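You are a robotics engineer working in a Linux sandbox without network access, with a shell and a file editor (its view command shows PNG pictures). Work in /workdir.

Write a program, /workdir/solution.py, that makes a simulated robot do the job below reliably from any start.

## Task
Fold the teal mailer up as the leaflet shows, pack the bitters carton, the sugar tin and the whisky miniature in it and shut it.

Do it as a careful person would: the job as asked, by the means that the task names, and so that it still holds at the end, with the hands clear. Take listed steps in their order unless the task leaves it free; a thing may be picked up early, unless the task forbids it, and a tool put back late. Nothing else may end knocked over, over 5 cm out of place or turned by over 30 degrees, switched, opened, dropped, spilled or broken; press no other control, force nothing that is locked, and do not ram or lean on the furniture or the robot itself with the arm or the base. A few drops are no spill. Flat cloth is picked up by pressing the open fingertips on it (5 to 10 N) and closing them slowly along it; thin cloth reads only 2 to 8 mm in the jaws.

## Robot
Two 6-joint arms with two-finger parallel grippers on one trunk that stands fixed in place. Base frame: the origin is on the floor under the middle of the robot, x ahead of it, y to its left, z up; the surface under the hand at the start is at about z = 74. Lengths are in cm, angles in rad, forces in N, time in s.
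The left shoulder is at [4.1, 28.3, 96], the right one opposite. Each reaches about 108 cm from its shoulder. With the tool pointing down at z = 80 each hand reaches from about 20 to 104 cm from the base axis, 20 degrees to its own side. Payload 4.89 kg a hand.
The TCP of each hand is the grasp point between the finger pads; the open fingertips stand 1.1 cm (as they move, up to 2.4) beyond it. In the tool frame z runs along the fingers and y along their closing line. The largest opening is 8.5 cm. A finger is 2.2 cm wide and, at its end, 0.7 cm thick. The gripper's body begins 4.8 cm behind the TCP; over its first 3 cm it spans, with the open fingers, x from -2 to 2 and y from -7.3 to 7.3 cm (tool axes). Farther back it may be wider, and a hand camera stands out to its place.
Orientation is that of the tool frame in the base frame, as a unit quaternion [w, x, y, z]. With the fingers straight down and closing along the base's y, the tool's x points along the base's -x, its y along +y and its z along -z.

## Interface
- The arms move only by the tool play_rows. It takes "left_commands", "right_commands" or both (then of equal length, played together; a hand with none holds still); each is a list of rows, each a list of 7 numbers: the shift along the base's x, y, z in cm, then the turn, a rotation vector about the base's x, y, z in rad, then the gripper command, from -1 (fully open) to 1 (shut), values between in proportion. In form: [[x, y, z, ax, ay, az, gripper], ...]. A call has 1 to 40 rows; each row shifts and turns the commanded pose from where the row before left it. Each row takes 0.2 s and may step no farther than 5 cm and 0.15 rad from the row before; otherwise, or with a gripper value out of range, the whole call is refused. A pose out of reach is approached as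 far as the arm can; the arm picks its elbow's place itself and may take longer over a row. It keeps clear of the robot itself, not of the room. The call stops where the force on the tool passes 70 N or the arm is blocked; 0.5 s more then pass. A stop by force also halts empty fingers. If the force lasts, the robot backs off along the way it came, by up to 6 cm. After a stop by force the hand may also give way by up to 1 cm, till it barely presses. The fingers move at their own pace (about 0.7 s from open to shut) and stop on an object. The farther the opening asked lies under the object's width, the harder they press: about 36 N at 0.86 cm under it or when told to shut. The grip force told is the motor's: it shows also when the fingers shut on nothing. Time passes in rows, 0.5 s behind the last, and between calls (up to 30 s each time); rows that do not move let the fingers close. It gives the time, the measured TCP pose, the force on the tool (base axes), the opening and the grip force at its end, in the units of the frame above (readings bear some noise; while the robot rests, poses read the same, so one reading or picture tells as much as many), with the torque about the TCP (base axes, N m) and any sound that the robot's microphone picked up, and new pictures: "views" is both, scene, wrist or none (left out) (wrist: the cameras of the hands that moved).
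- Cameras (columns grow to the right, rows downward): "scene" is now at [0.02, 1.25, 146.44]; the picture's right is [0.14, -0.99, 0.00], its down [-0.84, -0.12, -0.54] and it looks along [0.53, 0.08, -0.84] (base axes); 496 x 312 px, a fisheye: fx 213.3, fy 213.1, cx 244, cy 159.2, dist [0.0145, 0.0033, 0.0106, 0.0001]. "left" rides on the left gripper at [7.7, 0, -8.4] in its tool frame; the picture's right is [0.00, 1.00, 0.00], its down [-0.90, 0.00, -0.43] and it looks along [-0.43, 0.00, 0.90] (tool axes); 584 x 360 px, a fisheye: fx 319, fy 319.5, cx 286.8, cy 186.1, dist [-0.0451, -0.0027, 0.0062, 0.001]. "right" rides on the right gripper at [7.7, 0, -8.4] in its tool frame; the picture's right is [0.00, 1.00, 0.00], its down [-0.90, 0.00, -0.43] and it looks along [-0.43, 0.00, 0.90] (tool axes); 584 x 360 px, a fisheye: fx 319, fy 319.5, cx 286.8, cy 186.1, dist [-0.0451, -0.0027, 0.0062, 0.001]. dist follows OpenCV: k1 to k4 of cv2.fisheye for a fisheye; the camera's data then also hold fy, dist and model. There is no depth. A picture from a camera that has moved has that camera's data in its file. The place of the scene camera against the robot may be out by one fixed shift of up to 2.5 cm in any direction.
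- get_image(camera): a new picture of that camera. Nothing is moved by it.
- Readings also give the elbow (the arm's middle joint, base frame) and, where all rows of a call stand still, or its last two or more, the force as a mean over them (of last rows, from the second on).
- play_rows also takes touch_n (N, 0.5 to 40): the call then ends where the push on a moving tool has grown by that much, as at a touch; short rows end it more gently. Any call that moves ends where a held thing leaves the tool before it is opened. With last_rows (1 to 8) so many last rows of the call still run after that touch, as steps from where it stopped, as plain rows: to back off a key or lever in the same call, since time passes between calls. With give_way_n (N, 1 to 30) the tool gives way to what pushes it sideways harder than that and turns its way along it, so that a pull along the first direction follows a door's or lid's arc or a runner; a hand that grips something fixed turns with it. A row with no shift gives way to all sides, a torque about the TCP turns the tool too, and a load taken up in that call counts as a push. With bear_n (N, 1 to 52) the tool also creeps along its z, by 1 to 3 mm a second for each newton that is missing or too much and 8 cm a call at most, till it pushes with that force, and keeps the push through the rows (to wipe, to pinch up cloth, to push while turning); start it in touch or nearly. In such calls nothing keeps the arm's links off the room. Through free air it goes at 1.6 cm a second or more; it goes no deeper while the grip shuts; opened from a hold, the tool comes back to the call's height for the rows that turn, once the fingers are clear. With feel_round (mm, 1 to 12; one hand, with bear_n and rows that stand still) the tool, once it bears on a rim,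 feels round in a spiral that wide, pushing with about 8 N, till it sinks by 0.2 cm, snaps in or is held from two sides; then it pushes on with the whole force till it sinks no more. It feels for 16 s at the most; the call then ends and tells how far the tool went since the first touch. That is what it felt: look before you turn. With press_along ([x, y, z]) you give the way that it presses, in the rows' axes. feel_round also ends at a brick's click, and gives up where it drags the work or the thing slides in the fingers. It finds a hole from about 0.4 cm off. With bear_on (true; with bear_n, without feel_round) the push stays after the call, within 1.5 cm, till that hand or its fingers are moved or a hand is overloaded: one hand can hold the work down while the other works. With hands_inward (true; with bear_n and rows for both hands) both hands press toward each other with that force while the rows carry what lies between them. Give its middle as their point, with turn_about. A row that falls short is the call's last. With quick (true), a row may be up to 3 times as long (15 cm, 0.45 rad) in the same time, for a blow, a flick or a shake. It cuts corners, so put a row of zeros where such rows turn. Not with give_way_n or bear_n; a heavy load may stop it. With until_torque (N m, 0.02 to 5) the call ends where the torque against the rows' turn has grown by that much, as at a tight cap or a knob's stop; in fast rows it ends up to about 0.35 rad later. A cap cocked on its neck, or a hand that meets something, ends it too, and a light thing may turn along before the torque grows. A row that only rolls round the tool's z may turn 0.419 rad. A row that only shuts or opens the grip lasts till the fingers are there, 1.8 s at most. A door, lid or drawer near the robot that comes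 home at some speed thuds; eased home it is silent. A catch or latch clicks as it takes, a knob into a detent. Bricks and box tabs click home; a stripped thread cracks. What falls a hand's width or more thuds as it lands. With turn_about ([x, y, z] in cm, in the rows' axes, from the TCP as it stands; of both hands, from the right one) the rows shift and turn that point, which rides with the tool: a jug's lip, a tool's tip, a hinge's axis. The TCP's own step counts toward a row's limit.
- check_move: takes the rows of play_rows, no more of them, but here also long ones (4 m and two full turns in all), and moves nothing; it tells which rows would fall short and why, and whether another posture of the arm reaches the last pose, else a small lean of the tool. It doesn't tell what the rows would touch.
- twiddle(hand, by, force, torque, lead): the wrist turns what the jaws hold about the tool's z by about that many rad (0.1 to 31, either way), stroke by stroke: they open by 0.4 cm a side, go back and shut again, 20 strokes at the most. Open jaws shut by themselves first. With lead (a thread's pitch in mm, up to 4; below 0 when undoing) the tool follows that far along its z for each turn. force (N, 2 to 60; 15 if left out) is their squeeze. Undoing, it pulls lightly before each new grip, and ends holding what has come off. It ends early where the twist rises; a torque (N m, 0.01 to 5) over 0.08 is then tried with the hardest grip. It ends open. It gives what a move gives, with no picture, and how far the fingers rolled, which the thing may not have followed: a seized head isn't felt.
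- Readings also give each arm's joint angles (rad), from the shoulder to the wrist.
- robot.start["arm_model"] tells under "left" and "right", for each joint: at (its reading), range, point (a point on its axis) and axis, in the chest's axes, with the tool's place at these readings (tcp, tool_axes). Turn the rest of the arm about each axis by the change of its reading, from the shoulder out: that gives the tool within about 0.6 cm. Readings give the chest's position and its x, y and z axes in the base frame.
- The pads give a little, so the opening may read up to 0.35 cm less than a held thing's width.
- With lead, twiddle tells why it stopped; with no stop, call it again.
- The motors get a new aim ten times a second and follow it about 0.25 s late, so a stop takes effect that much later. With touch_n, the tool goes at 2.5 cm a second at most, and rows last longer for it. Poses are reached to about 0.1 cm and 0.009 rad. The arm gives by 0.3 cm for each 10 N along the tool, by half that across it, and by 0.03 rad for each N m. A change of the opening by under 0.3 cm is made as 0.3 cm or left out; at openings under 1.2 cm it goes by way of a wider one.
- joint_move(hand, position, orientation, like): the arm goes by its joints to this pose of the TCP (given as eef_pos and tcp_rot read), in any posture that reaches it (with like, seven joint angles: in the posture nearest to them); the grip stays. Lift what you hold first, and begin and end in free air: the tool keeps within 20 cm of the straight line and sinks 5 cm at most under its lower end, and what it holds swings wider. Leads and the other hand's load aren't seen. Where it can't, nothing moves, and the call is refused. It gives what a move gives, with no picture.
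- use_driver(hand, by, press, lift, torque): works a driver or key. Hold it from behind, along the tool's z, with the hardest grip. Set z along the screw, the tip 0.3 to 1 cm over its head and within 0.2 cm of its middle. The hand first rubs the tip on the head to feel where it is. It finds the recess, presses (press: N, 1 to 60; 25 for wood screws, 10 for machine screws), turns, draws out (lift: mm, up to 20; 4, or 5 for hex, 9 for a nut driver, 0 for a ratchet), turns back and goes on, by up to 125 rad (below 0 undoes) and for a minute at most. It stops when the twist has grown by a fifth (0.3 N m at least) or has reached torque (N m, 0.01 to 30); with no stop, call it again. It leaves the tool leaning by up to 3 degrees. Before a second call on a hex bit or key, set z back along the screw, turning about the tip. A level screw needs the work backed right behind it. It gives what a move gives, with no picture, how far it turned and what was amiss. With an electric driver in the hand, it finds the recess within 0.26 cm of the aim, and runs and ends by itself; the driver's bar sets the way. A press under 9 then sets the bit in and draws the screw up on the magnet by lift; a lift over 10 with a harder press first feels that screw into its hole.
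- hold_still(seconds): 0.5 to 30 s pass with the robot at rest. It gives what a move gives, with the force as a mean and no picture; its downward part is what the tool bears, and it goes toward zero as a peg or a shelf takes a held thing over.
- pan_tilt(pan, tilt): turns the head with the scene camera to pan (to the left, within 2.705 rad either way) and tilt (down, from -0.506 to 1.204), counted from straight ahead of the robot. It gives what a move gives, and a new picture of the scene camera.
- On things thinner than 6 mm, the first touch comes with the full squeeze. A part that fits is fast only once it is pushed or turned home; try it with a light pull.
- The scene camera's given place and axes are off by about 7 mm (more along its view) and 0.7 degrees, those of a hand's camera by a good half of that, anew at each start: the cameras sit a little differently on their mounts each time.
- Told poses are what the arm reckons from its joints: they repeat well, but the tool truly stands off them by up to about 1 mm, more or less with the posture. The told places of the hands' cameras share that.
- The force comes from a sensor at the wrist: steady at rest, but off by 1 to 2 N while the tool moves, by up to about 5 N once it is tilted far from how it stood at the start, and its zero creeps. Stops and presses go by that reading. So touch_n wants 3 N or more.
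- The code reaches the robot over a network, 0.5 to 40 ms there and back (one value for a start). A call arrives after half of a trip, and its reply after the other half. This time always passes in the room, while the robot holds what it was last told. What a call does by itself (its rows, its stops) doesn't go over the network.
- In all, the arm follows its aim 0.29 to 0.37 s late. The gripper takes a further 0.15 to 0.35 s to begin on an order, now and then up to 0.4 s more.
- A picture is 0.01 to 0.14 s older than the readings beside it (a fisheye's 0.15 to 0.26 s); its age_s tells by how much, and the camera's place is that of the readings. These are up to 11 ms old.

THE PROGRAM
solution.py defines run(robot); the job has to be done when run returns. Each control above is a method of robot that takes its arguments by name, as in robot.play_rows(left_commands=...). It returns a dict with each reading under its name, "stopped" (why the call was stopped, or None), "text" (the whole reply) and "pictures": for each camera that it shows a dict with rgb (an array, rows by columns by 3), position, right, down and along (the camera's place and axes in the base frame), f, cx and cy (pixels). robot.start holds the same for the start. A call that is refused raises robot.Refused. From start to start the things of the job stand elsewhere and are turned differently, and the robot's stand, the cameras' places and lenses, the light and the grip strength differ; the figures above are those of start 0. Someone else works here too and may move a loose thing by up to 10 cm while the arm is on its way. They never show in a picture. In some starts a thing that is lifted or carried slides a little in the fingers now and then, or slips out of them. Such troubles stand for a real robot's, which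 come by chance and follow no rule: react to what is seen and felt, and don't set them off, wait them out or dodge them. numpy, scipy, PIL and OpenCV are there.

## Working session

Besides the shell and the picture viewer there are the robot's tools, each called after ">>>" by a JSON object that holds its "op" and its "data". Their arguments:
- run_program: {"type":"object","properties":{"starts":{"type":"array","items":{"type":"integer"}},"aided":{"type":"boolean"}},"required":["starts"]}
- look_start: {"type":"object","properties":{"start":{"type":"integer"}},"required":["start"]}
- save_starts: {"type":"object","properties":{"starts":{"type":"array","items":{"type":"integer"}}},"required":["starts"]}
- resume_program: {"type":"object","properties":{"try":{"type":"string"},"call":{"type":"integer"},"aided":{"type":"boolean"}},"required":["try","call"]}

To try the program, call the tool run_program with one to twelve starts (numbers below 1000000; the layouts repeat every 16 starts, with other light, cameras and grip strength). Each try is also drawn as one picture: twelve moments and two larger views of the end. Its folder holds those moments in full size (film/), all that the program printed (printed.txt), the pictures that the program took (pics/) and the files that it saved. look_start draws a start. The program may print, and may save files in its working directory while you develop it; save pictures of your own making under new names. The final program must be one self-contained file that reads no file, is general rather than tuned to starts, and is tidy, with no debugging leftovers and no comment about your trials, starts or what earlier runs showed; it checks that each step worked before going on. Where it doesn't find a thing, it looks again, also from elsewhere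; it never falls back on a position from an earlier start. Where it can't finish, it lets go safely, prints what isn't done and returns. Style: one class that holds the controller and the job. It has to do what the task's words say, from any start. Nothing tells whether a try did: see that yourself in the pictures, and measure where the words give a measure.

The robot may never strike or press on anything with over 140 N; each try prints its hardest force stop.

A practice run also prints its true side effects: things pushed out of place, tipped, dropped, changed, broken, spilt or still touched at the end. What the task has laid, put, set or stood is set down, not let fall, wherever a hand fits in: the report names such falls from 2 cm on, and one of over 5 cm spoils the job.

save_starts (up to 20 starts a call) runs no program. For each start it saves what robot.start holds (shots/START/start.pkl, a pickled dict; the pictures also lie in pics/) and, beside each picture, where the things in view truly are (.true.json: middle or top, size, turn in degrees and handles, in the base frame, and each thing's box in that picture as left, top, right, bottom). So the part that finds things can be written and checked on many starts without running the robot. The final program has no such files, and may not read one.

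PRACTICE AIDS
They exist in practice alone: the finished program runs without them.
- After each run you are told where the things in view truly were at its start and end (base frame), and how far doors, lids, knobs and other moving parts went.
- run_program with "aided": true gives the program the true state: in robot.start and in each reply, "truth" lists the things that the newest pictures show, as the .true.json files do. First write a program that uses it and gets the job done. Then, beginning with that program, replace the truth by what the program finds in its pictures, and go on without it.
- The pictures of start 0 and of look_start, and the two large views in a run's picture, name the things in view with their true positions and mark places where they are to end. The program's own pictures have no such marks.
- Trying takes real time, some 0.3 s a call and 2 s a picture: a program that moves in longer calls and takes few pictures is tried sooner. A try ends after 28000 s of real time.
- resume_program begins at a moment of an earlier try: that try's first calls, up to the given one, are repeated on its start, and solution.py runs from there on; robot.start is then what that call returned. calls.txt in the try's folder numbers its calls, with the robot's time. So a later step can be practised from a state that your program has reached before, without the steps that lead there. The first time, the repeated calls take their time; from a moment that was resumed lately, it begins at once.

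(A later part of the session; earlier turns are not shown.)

```bash
cd /workdir; wc dev/job.py; sed -n 1,480p dev/job.py
```

```text
 1135  6791 57433 dev/job.py
"""Fold the teal mailer, pack three things in it and shut it.

Lengths are in cm and angles in degrees. In the mailer's frame X runs to its right and Y toward its lid,
from the middle of its base, and Z up from the table. A place is [x, y, turn] on the table. A hand's pose is
[fingertip x, y, z, lean toward x, lean toward y, roll, opening], in the base frame.
"""
import cv2
import numpy as np
from scipy.optimize import least_squares
from scipy.spatial.transform import Rotation as Rot

LEFT, RIGHT = -1, 1
HAND = {LEFT: "left", RIGHT: "right"}
DOWN = Rot.from_matrix(np.diag([-1.0, 1.0, -1.0]))
OPEN = 8.5
TABLE = 74.0
CARD = 0.28
SQUARE = -90.0  # the mailer's turn when its front faces the robot
GRASP = 0.5  # height of the fingertips over the underside of a held thing
MOUNT_DOUBT = {"left": [0.4] * 6, "right": [0.4] * 6, "scene": [2, 2, 2, 0.7, 0.7, 0.7]}


def mirrored(half):
    return half + [(-x, y) for x, y in reversed(half)]


def block(low, high, half):
    return mirrored([(half, low), (half, high)])


def bar(low, high, half):
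    return [(y, x) for x, y in block(low, high, half)]


# The flat blank: panel -> its parent, a point of its hinge, the way out from there, its outline.
PANELS = {
    "base": (None, (0, 0), (0, 0), block(-5.66, 5.66, 9.33)),
    "front": ("base", (0, -5.66), (0, -1), mirrored([(0.4, -11.1), (0.9, -11.5), (1.1, -12.03), (8.98, -12.03), (8.98, -5.66)])),
    "back": ("base", (0, 5.66), (0, 1), block(5.66, 12.13, 8.98)),
    "lid": ("back", (0, 12.13), (0, 1), block(12.13, 23.1, 8.2)),
    "flap": ("lid", (0, 23.1), (0, 1), mirrored([(7.65, 23.1), (7.65, 27), (7.0, 28.3), (5.6, 28.87)])),
}
RIGHT_PANELS = {
    "front ear": ("front", [(8.98, -5.96), (8.98, -11.88), (11.75, -11.66), (14.1, -10.35), (14.1, -5.96)]),
    "back ear": ("back", [(8.98, 5.96), (14.1, 5.96), (14.1, 10.35), (11.75, 11.66), (8.98, 11.88)]),
    "wing": ("lid", [(8.2, 12.4), (10.4, 13.1), (12.2, 14.8), (13.7, 17), (13.7, 20.4), (8.2, 22.4)]),
    "outer": ("base", [(9.33, -5.66), (15.83, -5.66), (15.83, 5.66), (9.33, 5.66)]),
    "top": ("outer", [(15.83, -5.33), (16.5, -5.33), (16.5, 5.33), (15.83, 5.33)]),
    "inner": ("top", [(16.5, -5.33), (22.65, -5.03), (22.65, 5.03), (16.5, 5.33)]),
}
PANELS.update({
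    (name, side): (parent if parent in PANELS else (parent, side), (side * outline[0][0], 0), (side, 0),
                   [(side * x, y) for x, y in outline][::side])
    for side in HAND for name, (parent, outline) in RIGHT_PANELS.items()})

# period: the turn after which a thing looks the same; parts: its colours, from the top one down; match: what they score
# in a clear picture; ahead: where it is gripped along its length; drop, rest: where it is set down and pushed to in the mailer.
TIN, CARTON, MINIATURE = "sugar tin", "bitters carton", "whisky miniature"
THINGS = {
    MINIATURE: dict(length=9.6, width=4.4, height=2.1, period=360, match=0.72, ahead=0.9, drop=(-0.5, 0.3), rest=-0.5,
                    parts={"cream": [bar(-3.7, 1.55, 1.5)], "amber": [bar(-4.7, 2.4, 2.1), bar(2.4, 4.8, 0.7)]}),
    CARTON: dict(length=8.5, width=3.4, height=1.8, period=180, match=0.79, ahead=0, drop=(-2.6, 0.2), rest=-5.7,
                 parts={"red": [bar(-4.25, 4.25, 1.7)]}),
    TIN: dict(length=5.2, width=5.2, height=1.8, period=1, match=0.93, ahead=0, drop=(1.9, -2.1), rest=4.95,
              parts={"cream": [[(2.5 * np.cos(a), 2.5 * np.sin(a)) for a in np.arange(24) * np.pi / 12]]}),
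}

# Where two hands press to slide the blank: across it, or along it.
PRESS_POINTS = (np.array([[-13.0, 0], [13, 0]]), np.array([[0, -5.5], [0, 19.5]]))


# ---------------------------------------------------------------------- geometry
def spin(degrees):
    return Rot.from_euler("z", degrees, degrees=True)


def turned(points, degrees):
    return np.asarray(points, float) @ spin(degrees).as_matrix()[:2, :2].T


def wrap(degrees, whole=360):
    return (degrees + whole / 2) % whole - whole / 2


def tip_reach(opening):
    """How far the fingertips stand beyond the TCP."""
    return np.sqrt(5.75 ** 2 - (opening / 2 - 0.57) ** 2) - 3.32


def attitude(pose):
    return Rot.from_rotvec([-pose[4], pose[3], 0], degrees=True) * spin(pose[5]) * DOWN


def tcp_of(pose):
    return pose[:3] - attitude(pose).apply([0, 0, tip_reach(pose[6])])


def placings(place, folds):
    """Turn and shift that take each panel from the flat blank to the base frame."""
    found = {}
    for name, (parent, hinge, out, _) in PANELS.items():
        if parent is None:
            found[name] = spin(place[2]).as_matrix(), np.array([*place[:2], TABLE])
            continue
        turn, shift = found[parent]
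        hinge = np.array([*hinge, CARD / 2])
        fold = cv2.Rodrigues(np.radians(folds.get(name, 0)) * np.array([out[1], -out[0], 0.0]))[0]
        found[name] = turn @ fold, shift + turn @ (hinge - fold @ hinge)
    return found


def rim(outline, gap=0.5):
    """Points along a counter-clockwise outline, and its direction at them."""
    points, ways = [], []
    for a, b in zip(np.array(outline, float), np.roll(outline, -1, 0)):
        count = int(np.ceil(np.linalg.norm(b - a) / gap))
        points += list(a + np.outer((np.arange(count) + 0.5) / count, b - a))
        ways += [(b - a) / np.linalg.norm(b - a)] * count
    return np.c_[points, np.zeros(len(points))], np.c_[ways, np.zeros(len(ways))]


RIMS = {name: rim(panel[3]) for name, panel in PANELS.items()}
OWNER = np.concatenate([[k] * len(points) for k, (points, _) in enumerate(RIMS.values())])
SPOTS, WAYS = (np.concatenate(part) for part in zip(*RIMS.values()))


def placed(placing, owner, points):
    turns, shifts = (np.array(part)[owner] for part in zip(*placing.values()))
    return np.einsum("nij,nj->ni", turns, points) + shifts


# ------------------------------------------------------------------------ vision
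def project(camera, points):
    """Pixels of points in a fisheye picture."""
    x, y, z = ((points - camera["eye"]) @ camera["axes"]).T
    r = np.hypot(x, y) + 1e-9
    t = np.arctan2(r, z)
    bent = t * np.polyval([*camera["dist"][::-1], 1], t * t) / r
    return np.stack([camera["cx"] + camera["f"] * bent * x, camera["cy"] + camera["fy"] * bent * y], -1)


def sample(image, pixels):
    pixels = pixels.astype(np.float32)
    return cv2.remap(image, pixels[..., 0], pixels[..., 1], cv2.INTER_LINEAR)


def mounted(picture, error):
    """A picture's camera, put right by the shift and turn that its mount is off by."""
    axes = np.column_stack([picture["right"], picture["down"], picture["along"]])
    return {**picture, "eye": picture["position"] + axes @ error[:3], "axes": axes @ cv2.Rodrigues(np.radians(error[3:]))[0]}


def top_view(camera, middle, size, step, z):
    """The picture laid on a level plane, indexed by x and y; unseen parts are black."""
    axes = [c + np.arange(-n, n + 1) * step for c, n in zip(middle, np.round(np.divide(size, 2 * step)))]
    grid = np.stack(np.meshgrid(*axes, [z], indexing="ij"), -1)[:, :, 0]
    pixels = project(camera, grid.reshape(-1, 3)).reshape(*grid.shape[:2], 2)
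    return sample(camera["rgb"], pixels).astype(np.float32)


def stamp(outlines, yaw, step, grow=0.0):
    """Outlines drawn, turned and grown, on a grid like that of a top view."""
    half = int(7 / step)
    mask = np.zeros((4 * (2 * half + 1),) * 2, np.uint8)
    for outline in outlines:
        points = np.round(((turned(outline, yaw)[:, ::-1] / step + half) * 4 + 1.5) * 16).astype(np.int32)
        cv2.fillPoly(mask, [points], 255, shift=4)
        if grow:
            cv2.polylines(mask, [points], True, 255, int(8 * grow / step), shift=4)
    return cv2.resize(mask, (2 * half + 1,) * 2, interpolation=cv2.INTER_AREA).astype(np.float32) / 255


def teal(rgb):
    rgb = rgb.astype(np.float32)
    return (rgb[..., 1] - rgb[..., 0]) / (rgb.sum(-1) + 30)


def votes(rgb):
    """1 where a pixel is teal, -1 where it is not, 0 where it is too dark to tell."""
    return np.where(teal(rgb) > 0.08, 1.0, -1.0 * (rgb.sum(-1) > 150))


def silhouette(camera, placing):
    mask = np.zeros(camera["rgb"].shape[:2], np.uint8)
    for z in (0, CARD):
        pixels = project(camera, placed(placing, OWNER, SPOTS + [0, 0, z]))
        for k in range(len(PANELS)):
            cv2.fillPoly(mask, [np.round(pixels[OWNER == k] * 16).astype(np.int32)], 1, shift=4)
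    return mask


def edges(camera, placing, reach):
    """Where the picture shows the expected outline (panel, point of it, pixel, outward normal), and how much of it is in view."""
    low, high, ahead = (project(camera, placed(placing, OWNER, SPOTS + d)) for d in (0, [0, 0, CARD], 0.1 * WAYS))
    normal = (ahead - low) @ [[0, -1], [1, 0]]
    normal /= np.linalg.norm(normal, axis=1, keepdims=True) + 1e-9
    mask = silhouette(camera, placing)
    middle = (low + high) / 2
    thick = np.abs(np.sum((high - low) * normal, 1, keepdims=True)) / 2 + 2.5
    one, other = (sample(mask, (middle + sign * thick * normal)[None])[0] for sign in (1, -1))
    normal[one > other] *= -1
    upper = np.array([(camera["eye"] - shift) @ turn[:, 2] > 0 for turn, shift in placing.values()])[OWNER]
    expected = np.where(upper[:, None], high, low)
    steps = np.arange(-reach - 3, reach + 3.1, 0.5)
    lines = expected[:, None] + steps[:, None] * normal[:, None]
    rgb = sample(camera["rgb"].astype(np.float32), lines)
    green = rgb[..., 1] - rgb[..., 0]
    drop = teal(rgb[:, :-6]) - teal(rgb[:, 6:])
    rows = np.arange(len(lines))
    best = 6 + np.argmax(drop[:, 3:-3] - 0.004 * np.abs(steps[6:-6]), 1)
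    window = green[rows[:, None], best[:, None] + np.arange(-6, 7)]
    inside, outside = window[:, :2].mean(1), window[:, -2:].mean(1)
    share = np.clip((window - outside[:, None]) / (inside - outside + 1e-6)[:, None], 0, 1).mean(1)
    seen = expected + (steps[best] + 6.5 * (share - 0.5))[:, None] * normal
    size = np.array(mask.shape[::-1])
    due = (one != other) & np.all((lines[:, [0, -1]] > 1) & (lines[:, [0, -1]] < size - 2), (1, 2))
    good = due & (teal(rgb[rows, best - 5]) > 0.08) & (teal(rgb[rows, best + 5]) < 0.01) & (rgb[rows, best + 5].sum(1) > 170)
    clear = due & (rgb[:, [0, -1]].sum(-1).min(1) > 130)
    return OWNER[good], (SPOTS + np.outer(upper, [0, 0, CARD]))[good], seen[good], normal[good], np.sum(clear | good)


def search_mailer(cameras, folds, yaws):
    """The place at which the mailer, folded so, covers most teal; good to a centimetre."""
    points = placed(placings((0, 0, 0), folds), OWNER, SPOTS + 0.8 * np.cross([0, 0, 1], WAYS))[::3]
    heights = 2 * np.round((points[:, 2] - TABLE) / 2)
    maps = {z: np.mean([votes(top_view(camera, (65, 0), (130, 150), 1.0, TABLE + z)) for camera in cameras], 0) for z in set(heights)}
    best = (-np.inf, None)
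    for yaw in yaws:
        cells = np.round(spin(yaw).apply(points)[:, :2]).astype(int) + 35
        score = sum(maps[z][i:i + 61, j:j + 81] for z, (i, j) in zip(heights, cells))
        if score.max() > best[0]:
            best = (score.max(), np.array([*np.add(np.unravel_index(score.argmax(), score.shape), (35, -40)), yaw], float))
    return best[1]


def tones(rgb):
    """Redness, blueness and brightness, as logarithms."""
    red, green, blue = np.moveaxis(np.log(rgb + 4.0), -1, 0)
    return np.stack([red - green, blue - green, green], -1)


def against_wood(camera, view):
    """The tones of a view, counted from those of the wood in the same picture."""
    every = tones(camera["rgb"][::4, ::4]).reshape(-1, 3)
    wood = (every[:, 0] - every[:, 1] > 0.55) & (every[:, 0] < 0.8) & (every[:, 2] > 3.4)
    return np.moveaxis(tones(view) - np.median(every[wood] if wood.any() else every, 0), -1, 0)


def table_edge(cameras):
    """The x at which the floor gives way to wood; None if no camera looks down past the edge."""
    found = []
    for camera in cameras:
        view = top_view(camera, (50, 0), (50, 90), 0.1, TABLE)[:, ::10]
        red, blue, _ = against_wood(camera, view)
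        wood = np.clip(1 + 3.3 * (red - blue), -0.5, 0.5) * (teal(view) < 0.02) * (view.sum(-1) > 90)
        sums = np.cumsum(wood, 0)
        rise = sums[60:] - 2 * sums[30:-30] + sums[:-60]
        found += [x for x, step in zip(28.05 + 0.1 * rise.argmax(0), rise.max(0)) if step > 22 and x < camera["eye"][0]]
    return np.median(found) if len(found) > 20 else None


def search_thing(name, camera, middle, size, step, yaws, level=TABLE, barred=()):
    """How well the thing matches (1 in a clear picture) at its likeliest place on this level, and that place."""
    thing = THINGS[name]
    view = top_view(camera, middle, size, step, level + thing["height"])
    red, blue, bright = against_wood(camera, view)
    seen = view.sum(-1) > 50
    shares = {"red": np.clip((red + blue - 0.25) / 0.3, 0, 1) * (red > 0.1) * seen,
              "amber": np.clip((red - blue - 0.15) / 0.3, 0, 1) * (blue < 0.1) * seen,
              "cream": np.clip((blue - red - 0.15) / 0.2, 0, 1) * (red > -0.6) * (blue < 0.7) * np.clip(2 * bright + 1.6, 0, 1)}
    scores = []
    for yaw in yaws:
        field, covered, score = stamp(sum(thing["parts"].values(), []), yaw, step, 1.0), 0, 1
        for colour, outlines in thing["parts"].items():
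            shape = np.clip(stamp(outlines, yaw, step) - covered, 0, 1)
            covered = covered + shape
            kernel = shape / shape.sum() - (field - shape) / (field - shape).sum()
            score = score * cv2.filter2D(shares[colour], -1, kernel, borderType=cv2.BORDER_CONSTANT).clip(0)
        scores.append(score ** (1 / len(thing["parts"])) / thing["match"])
    scores = np.array(scores)
    points = middle + step * (np.moveaxis(np.indices(seen.shape), 0, -1) - np.array(seen.shape) // 2)
    for place in barred:
        scores[:, np.linalg.norm(points - place[:2], axis=-1) < 3] = 0
    k, i, j = np.unravel_index(scores.argmax(), scores.shape)
    return scores[k, i, j], np.array([*points[i, j], yaws[k]])


# ---------------------------------------------------------------------- planning
def stroke(place, goal, edge):
    """The next part of the blank's way to its goal: where it ends, and the quarter turn by which the hands stand on it."""
    def slant(quarter, yaw):
        return wrap(yaw - SQUARE - 90 * quarter)

    def stance(yaw):
        way = 1 if wrap(goal[2] - yaw) > 0 else -1
        quarter = min((k for k in range(4) if abs(slant(k, yaw)) <= 50), key=lambda k: way * slant(k, yaw))
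        return quarter, way * min(abs(wrap(goal[2] - yaw)), 45 - way * slant(quarter, yaw), 55)

    def nearest(quarter, yaw):
        """The least x at which all fingertips are over the table."""
        return edge + 2 - turned(PRESS_POINTS[quarter % 2], yaw)[:, 0].min() + 4.6 * abs(np.sin(np.radians(slant(quarter, yaw))))

    quarter, turn = stance(place[2])
    if quarter % 2 and nearest(quarter, place[2]) > place[0] + 2.5:
        quarter, turn = min((0, 2), key=lambda k: abs(slant(k, place[2]))), 0
    yaw = wrap(place[2] + turn)
    x = max(goal[0], nearest(quarter, yaw), nearest(stance(yaw)[0], yaw))
    shift = np.array([x, goal[1]]) - place[:2]
    return np.array([*(place[:2] + shift * min(1, 15 / (np.linalg.norm(shift) + 1e-9))), place[2] + turn]), quarter


def room(places):
    """How far each square centimetre of the table (x from 0, y from -80) is from the flat blank at all these places."""
    free = np.ones((140, 161), np.uint8)
    for place in places:
        for panel in PANELS.values():
            cv2.fillPoly(free, [np.round(turned(panel[3], place[2]) + place[:2] + [0, 80])[:, ::-1].astype(np.int32)], 0)
    return cv2.distanceTransform(free, cv2.DIST_L2, 5)


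class Job:
    def __init__(self, robot):
        self.robot = robot
        self.state = robot.start
        self.aim = {side: self.measured(side) for side in HAND}
        self.mounts = {name: np.zeros(6) for name in MOUNT_DOUBT}
        self.clicks = 0
        self.edge = None
        self.box = None
        self.folds = dict.fromkeys(list(PANELS)[1:], 0.0)
        self.things = {}
        self.packed = []
        self.carrier = None

    def stages(self):
        yield "find the mailer and the things", self.survey, ()
        yield "make room for folding", self.make_room, ()
        yield "fold the back wall up", self.fold_back_wall, ()
        yield "fold the front wall up", self.fold_front_wall, ()
        for side in (LEFT, RIGHT):
            yield f"fold the {HAND[side]} ears in", self.fold_ears, (side,)
        for side in (RIGHT, LEFT):
            yield f"fold the {HAND[side]} wall and lock it", self.fold_side_wall, (side,)
        for name in (TIN, CARTON, MINIATURE):
            yield f"pack the {name}", self.pack, (name,)
        for side in (LEFT, RIGHT):
            yield f"fold the {HAND[side]} wing in", self.fold_wing, (side,)
        yield "shut the lid", self.close, ()

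    def work(self):
        stages = list(self.stages())
        for k, (_, stage, arguments) in enumerate(stages):
            if not any(self.attempt(stage, arguments) for _ in range(3)):
                print("Not done: " + "; ".join(what for what, _, _ in stages[k:]) + ".")
                return
        print("The mailer is folded, packed and shut.")

    def attempt(self, stage, arguments):
        """Every stage ends with the hands free and tells whether it worked."""
        try:
            return stage(*arguments)
        except (RuntimeError, self.robot.Refused) as trouble:
            print(f"Letting go: {trouble}")
            self.let_go()
            return False

    def let_go(self):
        if self.carrier is not None:
            self.touch(self.carrier, [0, 0, TABLE + GRASP - self.aim[self.carrier][2]])
            self.carrier = None
        for side in HAND:
            self.resync(side)
            self.grip(side, min(OPEN, self.opening(side) + 1.5))
            pose = self.aim[side].copy()
            pose[:3] -= attitude(pose).apply([0, 0, 8])
            self.play({side: [pose, pose + [0, 0, max(0, TABLE + 25 - pose[2]), 0, 0, 0, 0]]}, step=2)
        if self.box is not None:
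            self.look("back", "front", "lid", *[("outer", side) for side in HAND])

    # ---------------------------------------------------------------------- arms
    def call(self, control, **arguments):
        self.state = getattr(self.robot, control)(**arguments)
        self.clicks += sum(line.count("click") for line in self.state["text"].splitlines() if line.startswith("heard"))
        return self.state["stopped"]

    def opening(self, side):
        return float(np.clip(self.state[HAND[side] + "_grip_width"], 0, OPEN))

    def measured(self, side):
        name = HAND[side]
        w, x, y, z = self.state[name + "_tcp_rot"]
        turn = Rot.from_quat([x, y, z, w])
        back = -turn.apply([0, 0, 1])
        flat = np.hypot(back[0], back[1]) + 1e-9
        lean = back[:2] / flat * np.degrees(np.arctan2(flat, back[2]))
        rest = Rot.from_rotvec([lean[1], -lean[0], 0], degrees=True) * turn * DOWN.inv()
        opening = self.opening(side)
        tip = np.array(self.state[name + "_eef_pos"]) - back * tip_reach(opening)
        return np.array([*tip, *lean, rest.as_rotvec(degrees=True)[2], opening])

    def resync(self, side):
        """Take the measured pose for the commanded one; the opening asked stays."""
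        pose = self.measured(side)
        opening = self.aim[side][6]
        pose[:3] += attitude(pose).apply([0, 0, tip_reach(opening) - tip_reach(pose[6])])
        pose[6] = opening
        self.aim[side] = pose

    def force(self, side):
        return np.array(self.state[HAND[side] + "_contact_force"])

    def play(self, paths, step=4.0, turn=8.0, wait=0, **options):
        """Lead the hands through their poses together; tells why it stopped, if it did."""
        tracks = {side: [] for side in paths}
        last = {side: self.aim[side] for side in paths}
        for k in range(max(map(len, paths.values()))):
            goal = {side: np.array(path[min(k, len(path) - 1)], float) for side, path in paths.items()}
            count = 1
            for side in paths:
                change = goal[side] - last[side]
                angle = np.linalg.norm(change[3:5]) + abs(change[5])
                count = max(count, np.linalg.norm(change[:3]) / step, angle / turn)
            for side in paths:
                tracks[side] += list(np.linspace(last[side], goal[side], int(np.ceil(count - 1e-6)) + 1)[1:])
            last = goal
        for side in paths:
            tracks[side] += [last[side]] * wait
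        done, total = 0, len(next(iter(tracks.values())))
        while done < total:
            part = {side: [self.aim[side]] + track[done:done + 40] for side, track in tracks.items()}
            rows = {HAND[side] + "_commands": self.rows(poses) for side, poses in part.items()}
            stopped = self.call("play_rows", **rows, **options)
            for side, poses in part.items():
                self.aim[side] = poses[-1]
                error = self.measured(side) - poses[-1]
                give = np.linalg.norm(self.force(side)) / 18
                astray = np.linalg.norm(error[:3]) > 0.15 + give or np.abs(error[3:6]).max() > 0.6 + 6 * give
                if stopped or astray or "bear_n" in options:
                    self.resync(side)
            if stopped:
                return stopped
            done += 40
        return None

    @staticmethod
    def rows(poses):
        rows = []
        for a, b in zip(poses, poses[1:]):
            turn = (attitude(b) * attitude(a).inv()).as_rotvec()
            rows.append([float(v) for v in (*(tcp_of(b) - tcp_of(a)), *turn, np.clip(1 - 2 * b[6] / OPEN, -1, 1))])
        return rows

    def move(self, paths, **options):
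        """Like play, for a way that has to be gone to its end. A fingertip that parts from the card is no reason to stop."""
        for _ in range(4):
            stopped = self.play(paths, **options)
            if not stopped:
                return
            if "left the tool" not in stopped or self.carrier is not None:
                break
            side = next(iter(paths))
            nearest = np.argmin([np.linalg.norm((pose - self.aim[side])[:3]) for pose in paths[side]])
            paths = {side: path[min(nearest, len(path) - 1):] for side, path in paths.items()}
        raise RuntimeError(stopped)

    def shifted(self, side, shift, opening=None):
        """The hand's pose, shifted along the mailer's axes."""
        pose = self.aim[side].copy()
        pose[:3] += self.along(shift)
        if opening is not None:
            pose[:3] += attitude(pose).apply([0, 0, tip_reach(opening) - tip_reach(pose[6])])
            pose[6] = opening
        return pose

    def along(self, vector):
        return spin(self.box[2]).apply(vector)

    def local(self, point):
        return spin(-self.box[2]).apply(point[:3] - np.array([*self.box[:2], TABLE]))
```

```bash
cd /workdir; sed -n 480,860p dev/job.py
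```

```text
    def at(self, point, lean=(0, 0), roll=0, opening=0, corner=(0, 0)):
        """A pose given in the mailer's frame, of the fingertip or of a corner of it."""
        place = self.along(point) + [*self.box[:2], TABLE]
        pose = np.array([*place, *self.along([*lean, 0])[:2], roll + wrap(self.box[2] - SQUARE), opening])
        pose[:3] -= attitude(pose).apply([*corner, 0])
        return pose

    def beside(self, side, ahead, out, z, lean=0, roll=0):
        """A pose on the hand's own side of the mailer, however that is turned."""
        return np.array([self.box[0] + ahead, self.box[1] - side * out, TABLE + z, 0, -side * lean, side * roll, OPEN])

    def standby(self, side):
        return self.beside(side, -4, 26, 18, 15)

    def touch(self, side, shift, force=4.0, step=0.4):
        return self.play({side: [self.shifted(side, shift)]}, step=step, touch_n=force) is not None

    def grip(self, side, opening):
        """Move the fingers alone and wait till they are there."""
        self.call("play_rows", **{HAND[side] + "_commands": [[0, 0, 0, 0, 0, 0, 1 - 2 * opening / OPEN]]})
        self.aim[side] = self.shifted(side, [0, 0, 0], opening)
        return self.opening(side)

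    def hold_down(self, side, force):
        self.touch(side, [0, 0, -1.0])
        self.move({side: [self.aim[side]]}, wait=3, bear_n=force, bear_on=True, press_along=[0, 0, -1])

    def note(self, text):
        pass

    # ---------------------------------------------------------------------- eyes
    def pictures(self, *names):
        """New pictures from these cameras, or from all."""
        return [{**self.robot.get_image(camera=name)["pictures"][name], "name": name} for name in names or self.mounts]

    def cameras(self, pictures):
        return [mounted(picture, self.mounts[picture["name"]]) for picture in pictures]

    def view_from(self, poses):
        self.move({side: [pose] for side, pose in poses.items()}, step=5, wait=3)
        return self.pictures()

    def overview(self, x, y):
        return self.view_from({side: np.array([x, -side * y, TABLE + 32, 0, 0, 0, OPEN]) for side in HAND})

    def fit(self, pictures, calibrate=False, reaches=(14, 7, 4, 3)):
        """Lay the mailer's outline on that in the pictures; tells what share of it is found where it should be."""
        folds = [] if calibrate else [name for name, angle in self.folds.items() if angle]
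        mounts = list(self.mounts) if calibrate else []
        start = np.concatenate([self.box, [self.folds[name] for name in folds], np.zeros(6 * len(mounts))])
        doubt = np.concatenate([[5, 5, 10], [2] * len(folds), *[MOUNT_DOUBT[name] for name in mounts]])

        def model(values):
            self.box = values[:3]
            self.folds.update(zip(folds, values[3:]))
            self.mounts.update(zip(mounts, values[3 + len(folds):].reshape(-1, 6)))
            return self.cameras(pictures), placings(self.box, self.folds)

        def misses(values):
            cameras, placing = model(values)
            return np.concatenate([np.sum((project(camera, placed(placing, owner, spots)) - seen) * normal, 1)
                                   for camera, (owner, spots, seen, normal, _) in zip(cameras, found)])

        values = start
        for reach in reaches:
            cameras, placing = model(values)
            found = [edges(camera, placing, reach // 2 + 1 if camera["name"] == "scene" else reach) for camera in cameras]
            values = least_squares(lambda v: np.r_[misses(v), (v - start) / doubt], values, loss="cauchy", f_scale=reach / 4,
                                   x_scale=doubt, max_nfev=6).x
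        return np.sum(np.abs(misses(values)) < 1.5) / max(sum(part[-1] for part in found), 100)

    def gauge(self, cameras, name):
        """Set one fold to the angle at which the mailer's silhouette agrees best with the pictures."""
        maps = [votes(camera["rgb"].astype(np.float32)) for camera in cameras]

        def agreement(angle):
            placing = placings(self.box, {**self.folds, name: angle})
            return sum(np.sum(vote[silhouette(camera, placing) > 0]) for camera, vote in zip(cameras, maps)) - 2 * abs(angle - self.folds[name])

        self.folds[name] = max([self.folds[name], *range(0, 125, 6)], key=agreement)

    def locate(self, pictures, unsure=()):
        """Find the mailer and gauge these folds: where it is expected, or else anywhere."""
        cameras, expected = self.cameras(pictures), (self.box, self.folds)
        for anywhere in (False, True):
            self.box, self.folds = expected[0], dict(expected[1])
            if anywhere:
                self.box = search_mailer(cameras, self.folds, self.box[2] + np.arange(-60, 61, 3))
            for name in unsure:
                self.gauge(cameras, name)
            self.share = self.fit(pictures)
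            if self.share > 0.45:
                return True
        self.box, self.folds = expected
        return False

    def look(self, *unsure):
        """Look at the mailer from both sides, if need be from farther off."""
        ahead = -3 if self.folds["back"] else turned([0, 6], self.box[2])[0]
        for out, z in ((14, 22), (18, 33)):
            if self.locate(self.view_from({side: self.beside(side, ahead, out, z, 20, 90) for side in HAND}), unsure):
                return True
        return False

    def spot(self, name, pictures, barred=()):
        """Note the likeliest place of a thing on the table."""
        barred = [*barred, *(place for other, place in self.things.items() if other != name)]
        yaws = np.arange(0, THINGS[name]["period"], 15)
        score, place = max((search_thing(name, camera, (self.edge + 27, 0), (52, 132), 0.4, yaws, TABLE, barred)
                            for camera in self.cameras(pictures)), key=lambda found: found[0])
        if score > 0.45:
            self.things[name] = place
        return score > 0.45

    def seek(self, name, barred=()):
        return any(self.spot(name, self.overview(x, y), barred) for x, y in ((48, 30), (58, 45), (66, 24)))

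    def examine(self, name, camera, middle, size, level=TABLE, least=0.7):
        """The thing's exact place near a point, from a close picture; None if it is not there."""
        period = THINGS[name]["period"]
        barred = [place for other, place in self.things.items() if other != name]
        _, place = search_thing(name, camera, middle[:2], size, 0.25, np.arange(0, period, 10), level, barred)
        score, place = search_thing(name, camera, place[:2], (15, 15), 0.08, place[2] + np.arange(-8, min(9, period - 8)), level, barred)
        self.score = score
        return place if score > least else None

    def survey(self):
        """Find the blank, and by its outline in many views how the cameras sit; then the table's edge and the things."""
        pictures = self.overview(48, 28)
        self.box = search_mailer(self.cameras(pictures), self.folds, range(-180, 180, 3))
        ahead = np.clip(self.box[0] + turned([0, 6], self.box[2])[0], 60, 72) - self.box[0]
        for view in ((ahead, 14, 26, 0, 90), (ahead, 12, 11, 0, 90), (ahead + 5, 11, 12, 0, 0)):
            pictures += self.view_from({side: self.beside(side, *view) for side in HAND})
        self.share = self.fit(pictures, calibrate=True)
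        self.edge = table_edge(self.cameras(pictures))
        if self.share < 0.7 or self.edge is None:
            return False
        return all(self.spot(name, pictures[:6]) or self.seek(name) for name in THINGS)

    # -------------------------------------------------------------- loose things
    def over(self, name, z, opening, ahead=0.0):
        """The pose of a hand over a thing, with the fingers across it."""
        place = self.things[name]
        roll = wrap(place[2], 180)
        if name == TIN:
            others = [other[:2] - place[:2] for other in self.things.values() if 0 < np.linalg.norm(other[:2] - place[:2]) < 11]
            roll = wrap(np.degrees(np.arctan2(others[0][1], others[0][0])), 180) if others else 0
        return np.array([*(place[:2] + turned([THINGS[name]["ahead"] + ahead, 0], roll)), TABLE + z, 0, 0, roll, opening])

    def skirt(self, side, pose, z):
        """The corners of the way from the mailer's side to a pose, clear of the upright lid."""
        out = max(24, -side * (pose[1] - self.box[1]))
        first = np.array([self.box[0] - 1.5, self.box[1] - side * 24, TABLE + z, 0, 0, 0, pose[6]])
        second = np.array([pose[0], self.box[1] - side * out, TABLE + z, *pose[3:]])
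        return [first, second] if self.folds["back"] else []

    def approach(self, name):
        """Bring the nearer hand down to just over a thing that is still seen there; tells which hand."""
        wide, misses = THINGS[name]["width"] + 2.6, []
        for _ in range(6):
            if name not in self.things and not self.seek(name, misses):
                break
            expected = self.things[name]
            side = LEFT if expected[1] > self.box[1] else RIGHT
            hover = self.over(name, 10, wide, 2.5)
            detour = self.skirt(side, hover, 12) if np.linalg.norm((hover - self.aim[side])[:3]) > 14 else []
            self.move({-side: [self.standby(-side)], side: [*detour, hover]}, step=5, wait=3)
            place = self.examine(name, self.cameras(self.pictures(HAND[side]))[0], expected, (30, 30))
            self.note(f"hover {name} {place} {self.score:.2f}")
            if place is None:
                misses.append(self.things.pop(name))
                continue
            self.things[name] = place
            if np.linalg.norm((place - expected)[:2]) > 3:
                continue
            self.move({side: [self.over(name, 3.2, wide)]}, wait=3)
            still = self.examine(name, self.cameras(self.pictures(HAND[side]))[0], place, (16, 16), least=0.5)
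            self.note(f"low {still} {self.score:.2f}")
            if still is not None and np.linalg.norm((still - place)[:2]) < 1.0:
                return side
            self.move({side: [self.shifted(side, [0, 0, 7])]})
        raise RuntimeError(f"the {name} is not to be found")

    def pick(self, name):
        width = THINGS[name]["width"]
        side = self.approach(name)
        self.move({side: [self.over(name, GRASP + 0.35, width + 2.6)]}, step=0.5, touch_n=6)
        self.move({side: [self.over(name, GRASP, width + 0.8)]}, wait=4)
        self.grip(side, width - 0.7)
        if abs(self.opening(side) - width + 0.1) > 0.45:
            self.grip(side, width - 0.7)
        if abs(self.opening(side) - width + 0.1) > 0.45:
            raise RuntimeError(f"the {name} is not in the fingers")
        self.carrier = side
        self.move({side: [self.shifted(side, [0, 0, 2.6])]}, step=1.5)
        return side

    def set_down(self, side, pose):
        """Lower the held thing till it lies; tells how far over the pose that was."""
        self.play({side: [pose - [0, 0, 0.1, 0, 0, 0, 0]]}, step=0.5, touch_n=5)
        return self.measured(side)[2] - pose[2]

    def release(self, side, rise):
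        self.carrier = None
        self.grip(side, self.opening(side) + 0.8)
        self.move({side: [self.shifted(side, [0, 0, 0.2]), self.shifted(side, [0, 0, rise])]}, step=3)

    def station(self, behind):
        """The place at which the mailer's base lies this far behind the table's edge."""
        return np.array([self.edge + behind, 0, SQUARE])

    def make_room(self):
        """Set the things aside that the blank would run into, or that lie where the hands work."""
        places = [self.station(behind) + [0, y, 0] for behind in range(2, 15, 3) for y in (-2, 2)]
        place = self.box
        for _ in range(6):
            end, _ = stroke(place, self.station(8), self.edge)
            places += list(np.linspace(place, end, 8))
            place = end
        free = room(places)
        free[:int(self.edge) + 38, 58:103] = 0
        spots = np.argwhere(free > 11) - [0, 80]
        spots = spots[(np.abs(spots[:, 0] - self.edge - 19) <= 11) & (np.abs(np.abs(spots[:, 1]) - 41) <= 9)]
        for name in sorted(self.things, key=lambda name: -abs(self.things[name][1])):
            x, y = np.round(self.things[name][:2]).astype(int)
            if free[x, y + 80] > THINGS[name]["length"] / 2 + 2.5:
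                continue
            side = self.pick(name)
            here = self.things[name][:2]
            crowding = sum(np.clip(14 - np.linalg.norm(spots - place[:2], axis=1), 0, None) for other, place in self.things.items() if other != name)
            spot = spots[np.argmin(np.linalg.norm(spots - here, axis=1) + 20 * crowding + 100 * (side * spots[:, 1] > 0))]
            self.things[name] = np.array([*spot, 0])
            self.move({side: [self.over(name, GRASP + 2.6, self.aim[side][6])]}, step=3)
            self.set_down(side, self.over(name, GRASP, self.aim[side][6]))
            self.release(side, 12)
        return self.look()

    def inside(self, side, name):
        """Look into the mailer: the thing's X and Y there, or None."""
        self.move({side: [self.at([0, 0.8, 13], opening=OPEN)]}, wait=3)
        camera = self.cameras(self.pictures(HAND[side]))[0]
        for level in (CARD, CARD + 2):
            place = self.examine(name, camera, self.box, (16, 22), TABLE + level, 0.5)
            if place is not None and np.all(np.abs(self.local([*place[:2], 0])[:2]) < [8, 5]):
                self.things[name] = place
                return self.local([*place[:2], 0])[:2]
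        return None

    def pack(self, name):
        """Lay a thing in the mailer, as near its wall as the hand fits, and push it on to make room for the next."""
        thing = THINGS[name]
        side = LEFT if self.things.get(name, self.box)[1] > self.box[1] else RIGHT
        if name not in self.packed:
            side = self.lay_in(name)
        way = np.sign(thing["rest"] - thing["drop"][0])
        for _ in range(3):
            at = self.inside(side, name)
            self.note(f"inside {at} {self.score:.2f}")
            if at is None or way * (thing["rest"] - at[0]) < 0.35:
                break
            x, y = np.array([at[0] - way * 0.6, thing["rest"]]) - way * (thing["width"] / 2 + 1.3), np.clip(at[1], -3, 1)
            self.move({side: [self.at([x[0], y, 12]), self.at([x[0], y, 4])]}, wait=2)
            if not self.touch(side, [0, 0, -3.3]):
                self.move({side: [self.at([x[1], y, 0.7])]}, step=0.4, wait=2)
            self.move({side: [self.shifted(side, [-way * 0.4, 0, 0]), self.shifted(side, [-way * 0.4, 0, 10])]}, step=3)
        self.move({side: [self.standby(side)]})
        if at is None and name in self.packed:
            self.packed.remove(name)
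            del self.things[name]
        return at is not None

    def lay_in(self, name):
        thing = THINGS[name]
        side = self.pick(name)
        shut = self.aim[side][6]
        above = self.at([thing["drop"][0], thing["drop"][1] + thing["ahead"] - 1, 8.3], opening=shut)
        way = self.skirt(side, self.aim[side], GRASP + 2.6)[::-1]
        self.packed.append(name)
        self.move({side: [*way, self.at([side * 17, -1.5, 8.3], opening=shut), above]}, step=3, wait=3)
        pictures = self.pictures()
        self.locate(pictures)
        hand = self.measured(side)
        camera = self.cameras(pictures)[list(self.mounts).index(HAND[side])]
        held = self.examine(name, camera, hand, (16, 16), hand[2] - GRASP, 0.5)
        grip = np.array([thing["ahead"], 0.0])
        twist = 0
        if held is not None:
            grip[0] = turned(hand[:2] - held[:2], -hand[5])[0]
        self.note(f"held {held} {self.score:.2f} grip {grip}")
        pose = self.at([thing["drop"][0], min(thing["drop"][1] + grip[0], 1.6), CARD + GRASP], opening=shut)
        self.move({side: [pose + [0, 0, 7.5, 0, 0, 0, 0]]})
        short = self.set_down(side, pose)
        self.note(f"down {short:.2f}")
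        self.release(side, 10)
        return side

    # ------------------------------------------------------------------- folding
    def slide(self, goal):
        """Slide the blank to a place, with both hands pressing on it."""
        for _ in range(10):
            miss = goal - self.box
            if abs(miss[0]) < 0.6 and abs(miss[1]) < 3 and abs(wrap(miss[2])) < 1.5:
                return
            start, (end, quarter) = self.box, stroke(self.box, goal, self.edge)
            points = PRESS_POINTS[quarter % 2]
            points = dict(zip(HAND, points[np.argsort(-turned(points, start[2])[:, 1])]))
            roll = wrap(start[2] - SQUARE - 90 * quarter)

            def presser(side, share, z):
                place = start + share * (end - start)
                return np.array([*(place[:2] + turned(points[side], place[2])), z, 0, 0, roll + place[2] - start[2], OPEN])

            self.move({side: [presser(side, 0, TABLE + z) for z in (5, 0.7)] for side in HAND})
            self.move({side: [presser(side, 0, TABLE + 0.2)] for side in HAND}, step=0.3, wait=4, bear_n=20, press_along=[0, 0, -1])
            self.move({side: [presser(side, share, self.aim[side][2]) for share in np.linspace(0, 1.16, 7)[1:]] for side in HAND},
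                      step=2, bear_n=20, press_along=[0, 0, -1])
            self.move({side: [self.shifted(side, [0, 0, 8])] for side in HAND})
            self.box = end
            if not self.look():
                break
            self.note("slid")
        raise RuntimeError("the blank does not come to its place")

    def fold_back_wall(self):
        self.slide(self.station(8))
        self.raise_back_wall()
        self.crease_back_wall()
        self.folds["back"] = 82
        return self.look("back") and self.folds["back"] > 72

    def fold_front_wall(self):
        self.slide(self.station(2.8))
        self.raise_front_wall()
        self.folds["front"] = 84
        return self.look("front") and self.folds["front"] > 72

    def raise_back_wall(self):
        """Tip the blank over the table's edge to get a finger under the lid, then swing the lid over."""
        def presser(y, z, lean):
            return self.at([2.5, y, z], (0, -lean), 0, OPEN, (1.1, 0))

        def fork(point, angle=0):
            opening = np.interp(angle, [20, 80], [OPEN, 3])
            bearing = np.interp(angle, [20, 70], [20, 0])
            lean = -62 * np.array([np.cos(np.radians(bearing)), np.sin(np.radians(bearing))])
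            return self.at(point, lean, bearing - 0.85 * angle, opening, (0, opening / 2))

        def behind(angle):
            a = np.radians(angle)
            gap = 0.3 + 0.9 * max(0, np.cos(a))
            return fork([-5.6, 5.66 + 20 * np.cos(a) + gap * np.sin(a), 20 * np.sin(a) - gap * np.cos(a)], angle)

        dip = (11 + self.edge - self.box[0]) * np.tan(np.radians(16))
        self.move({RIGHT: [presser(-11, 8, 30), presser(-11, 1, 30)], LEFT: [fork([-14, 25.5, 10]), fork([-14, 25.5, 2.2])]})
        self.move({RIGHT: [presser(-11, CARD - dip, 30)]}, step=0.3, wait=2)
        self.note("tipped")
        self.move({LEFT: [fork([-5.6, 25.5, 2.2])]}, step=2)
        self.note("under")
        self.move({RIGHT: [presser(-11, 0.8, 30), presser(-9, 2.5, 35), presser(-4, 2.5, 45), presser(-4, 1.2, 45)]}, step=1)
        self.note("resting")
        self.hold_down(RIGHT, 25)
        self.note("held")
        path = [behind(angle) for angle in np.linspace(12, 129, 14)]
        self.move({LEFT: path}, step=3, wait=15)
        self.note("over")
        self.move({LEFT: path[:5:-1]}, step=4)
        self.move({LEFT: [self.shifted(LEFT, [-13, 0, 0])]})
        self.note("back")

    def behind_back_wall(self, side, angle, radius, x=7.0):
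        """The pose in which a fingertip, reaching in from one side, backs the back wall at this angle."""
        cos, sin = np.cos(np.radians(angle)), np.sin(np.radians(angle))
        gap = 0.14 + 1.3 * sin + max(2.2 * cos, -0.8 * cos)
        bearing = np.radians(np.interp(angle, [90, 140], [17, 0]))
        lean = np.interp(angle, [130, 160], [60, 48]) * np.array([side * np.cos(bearing), np.sin(bearing)])
        point = [side * x, 5.66 + radius * cos + gap * sin, radius * sin - gap * cos]
        return self.at(point, lean, side * np.degrees(bearing))

    def crease_back_wall(self):
        """Press the back wall down so far that it springs back upright."""
```

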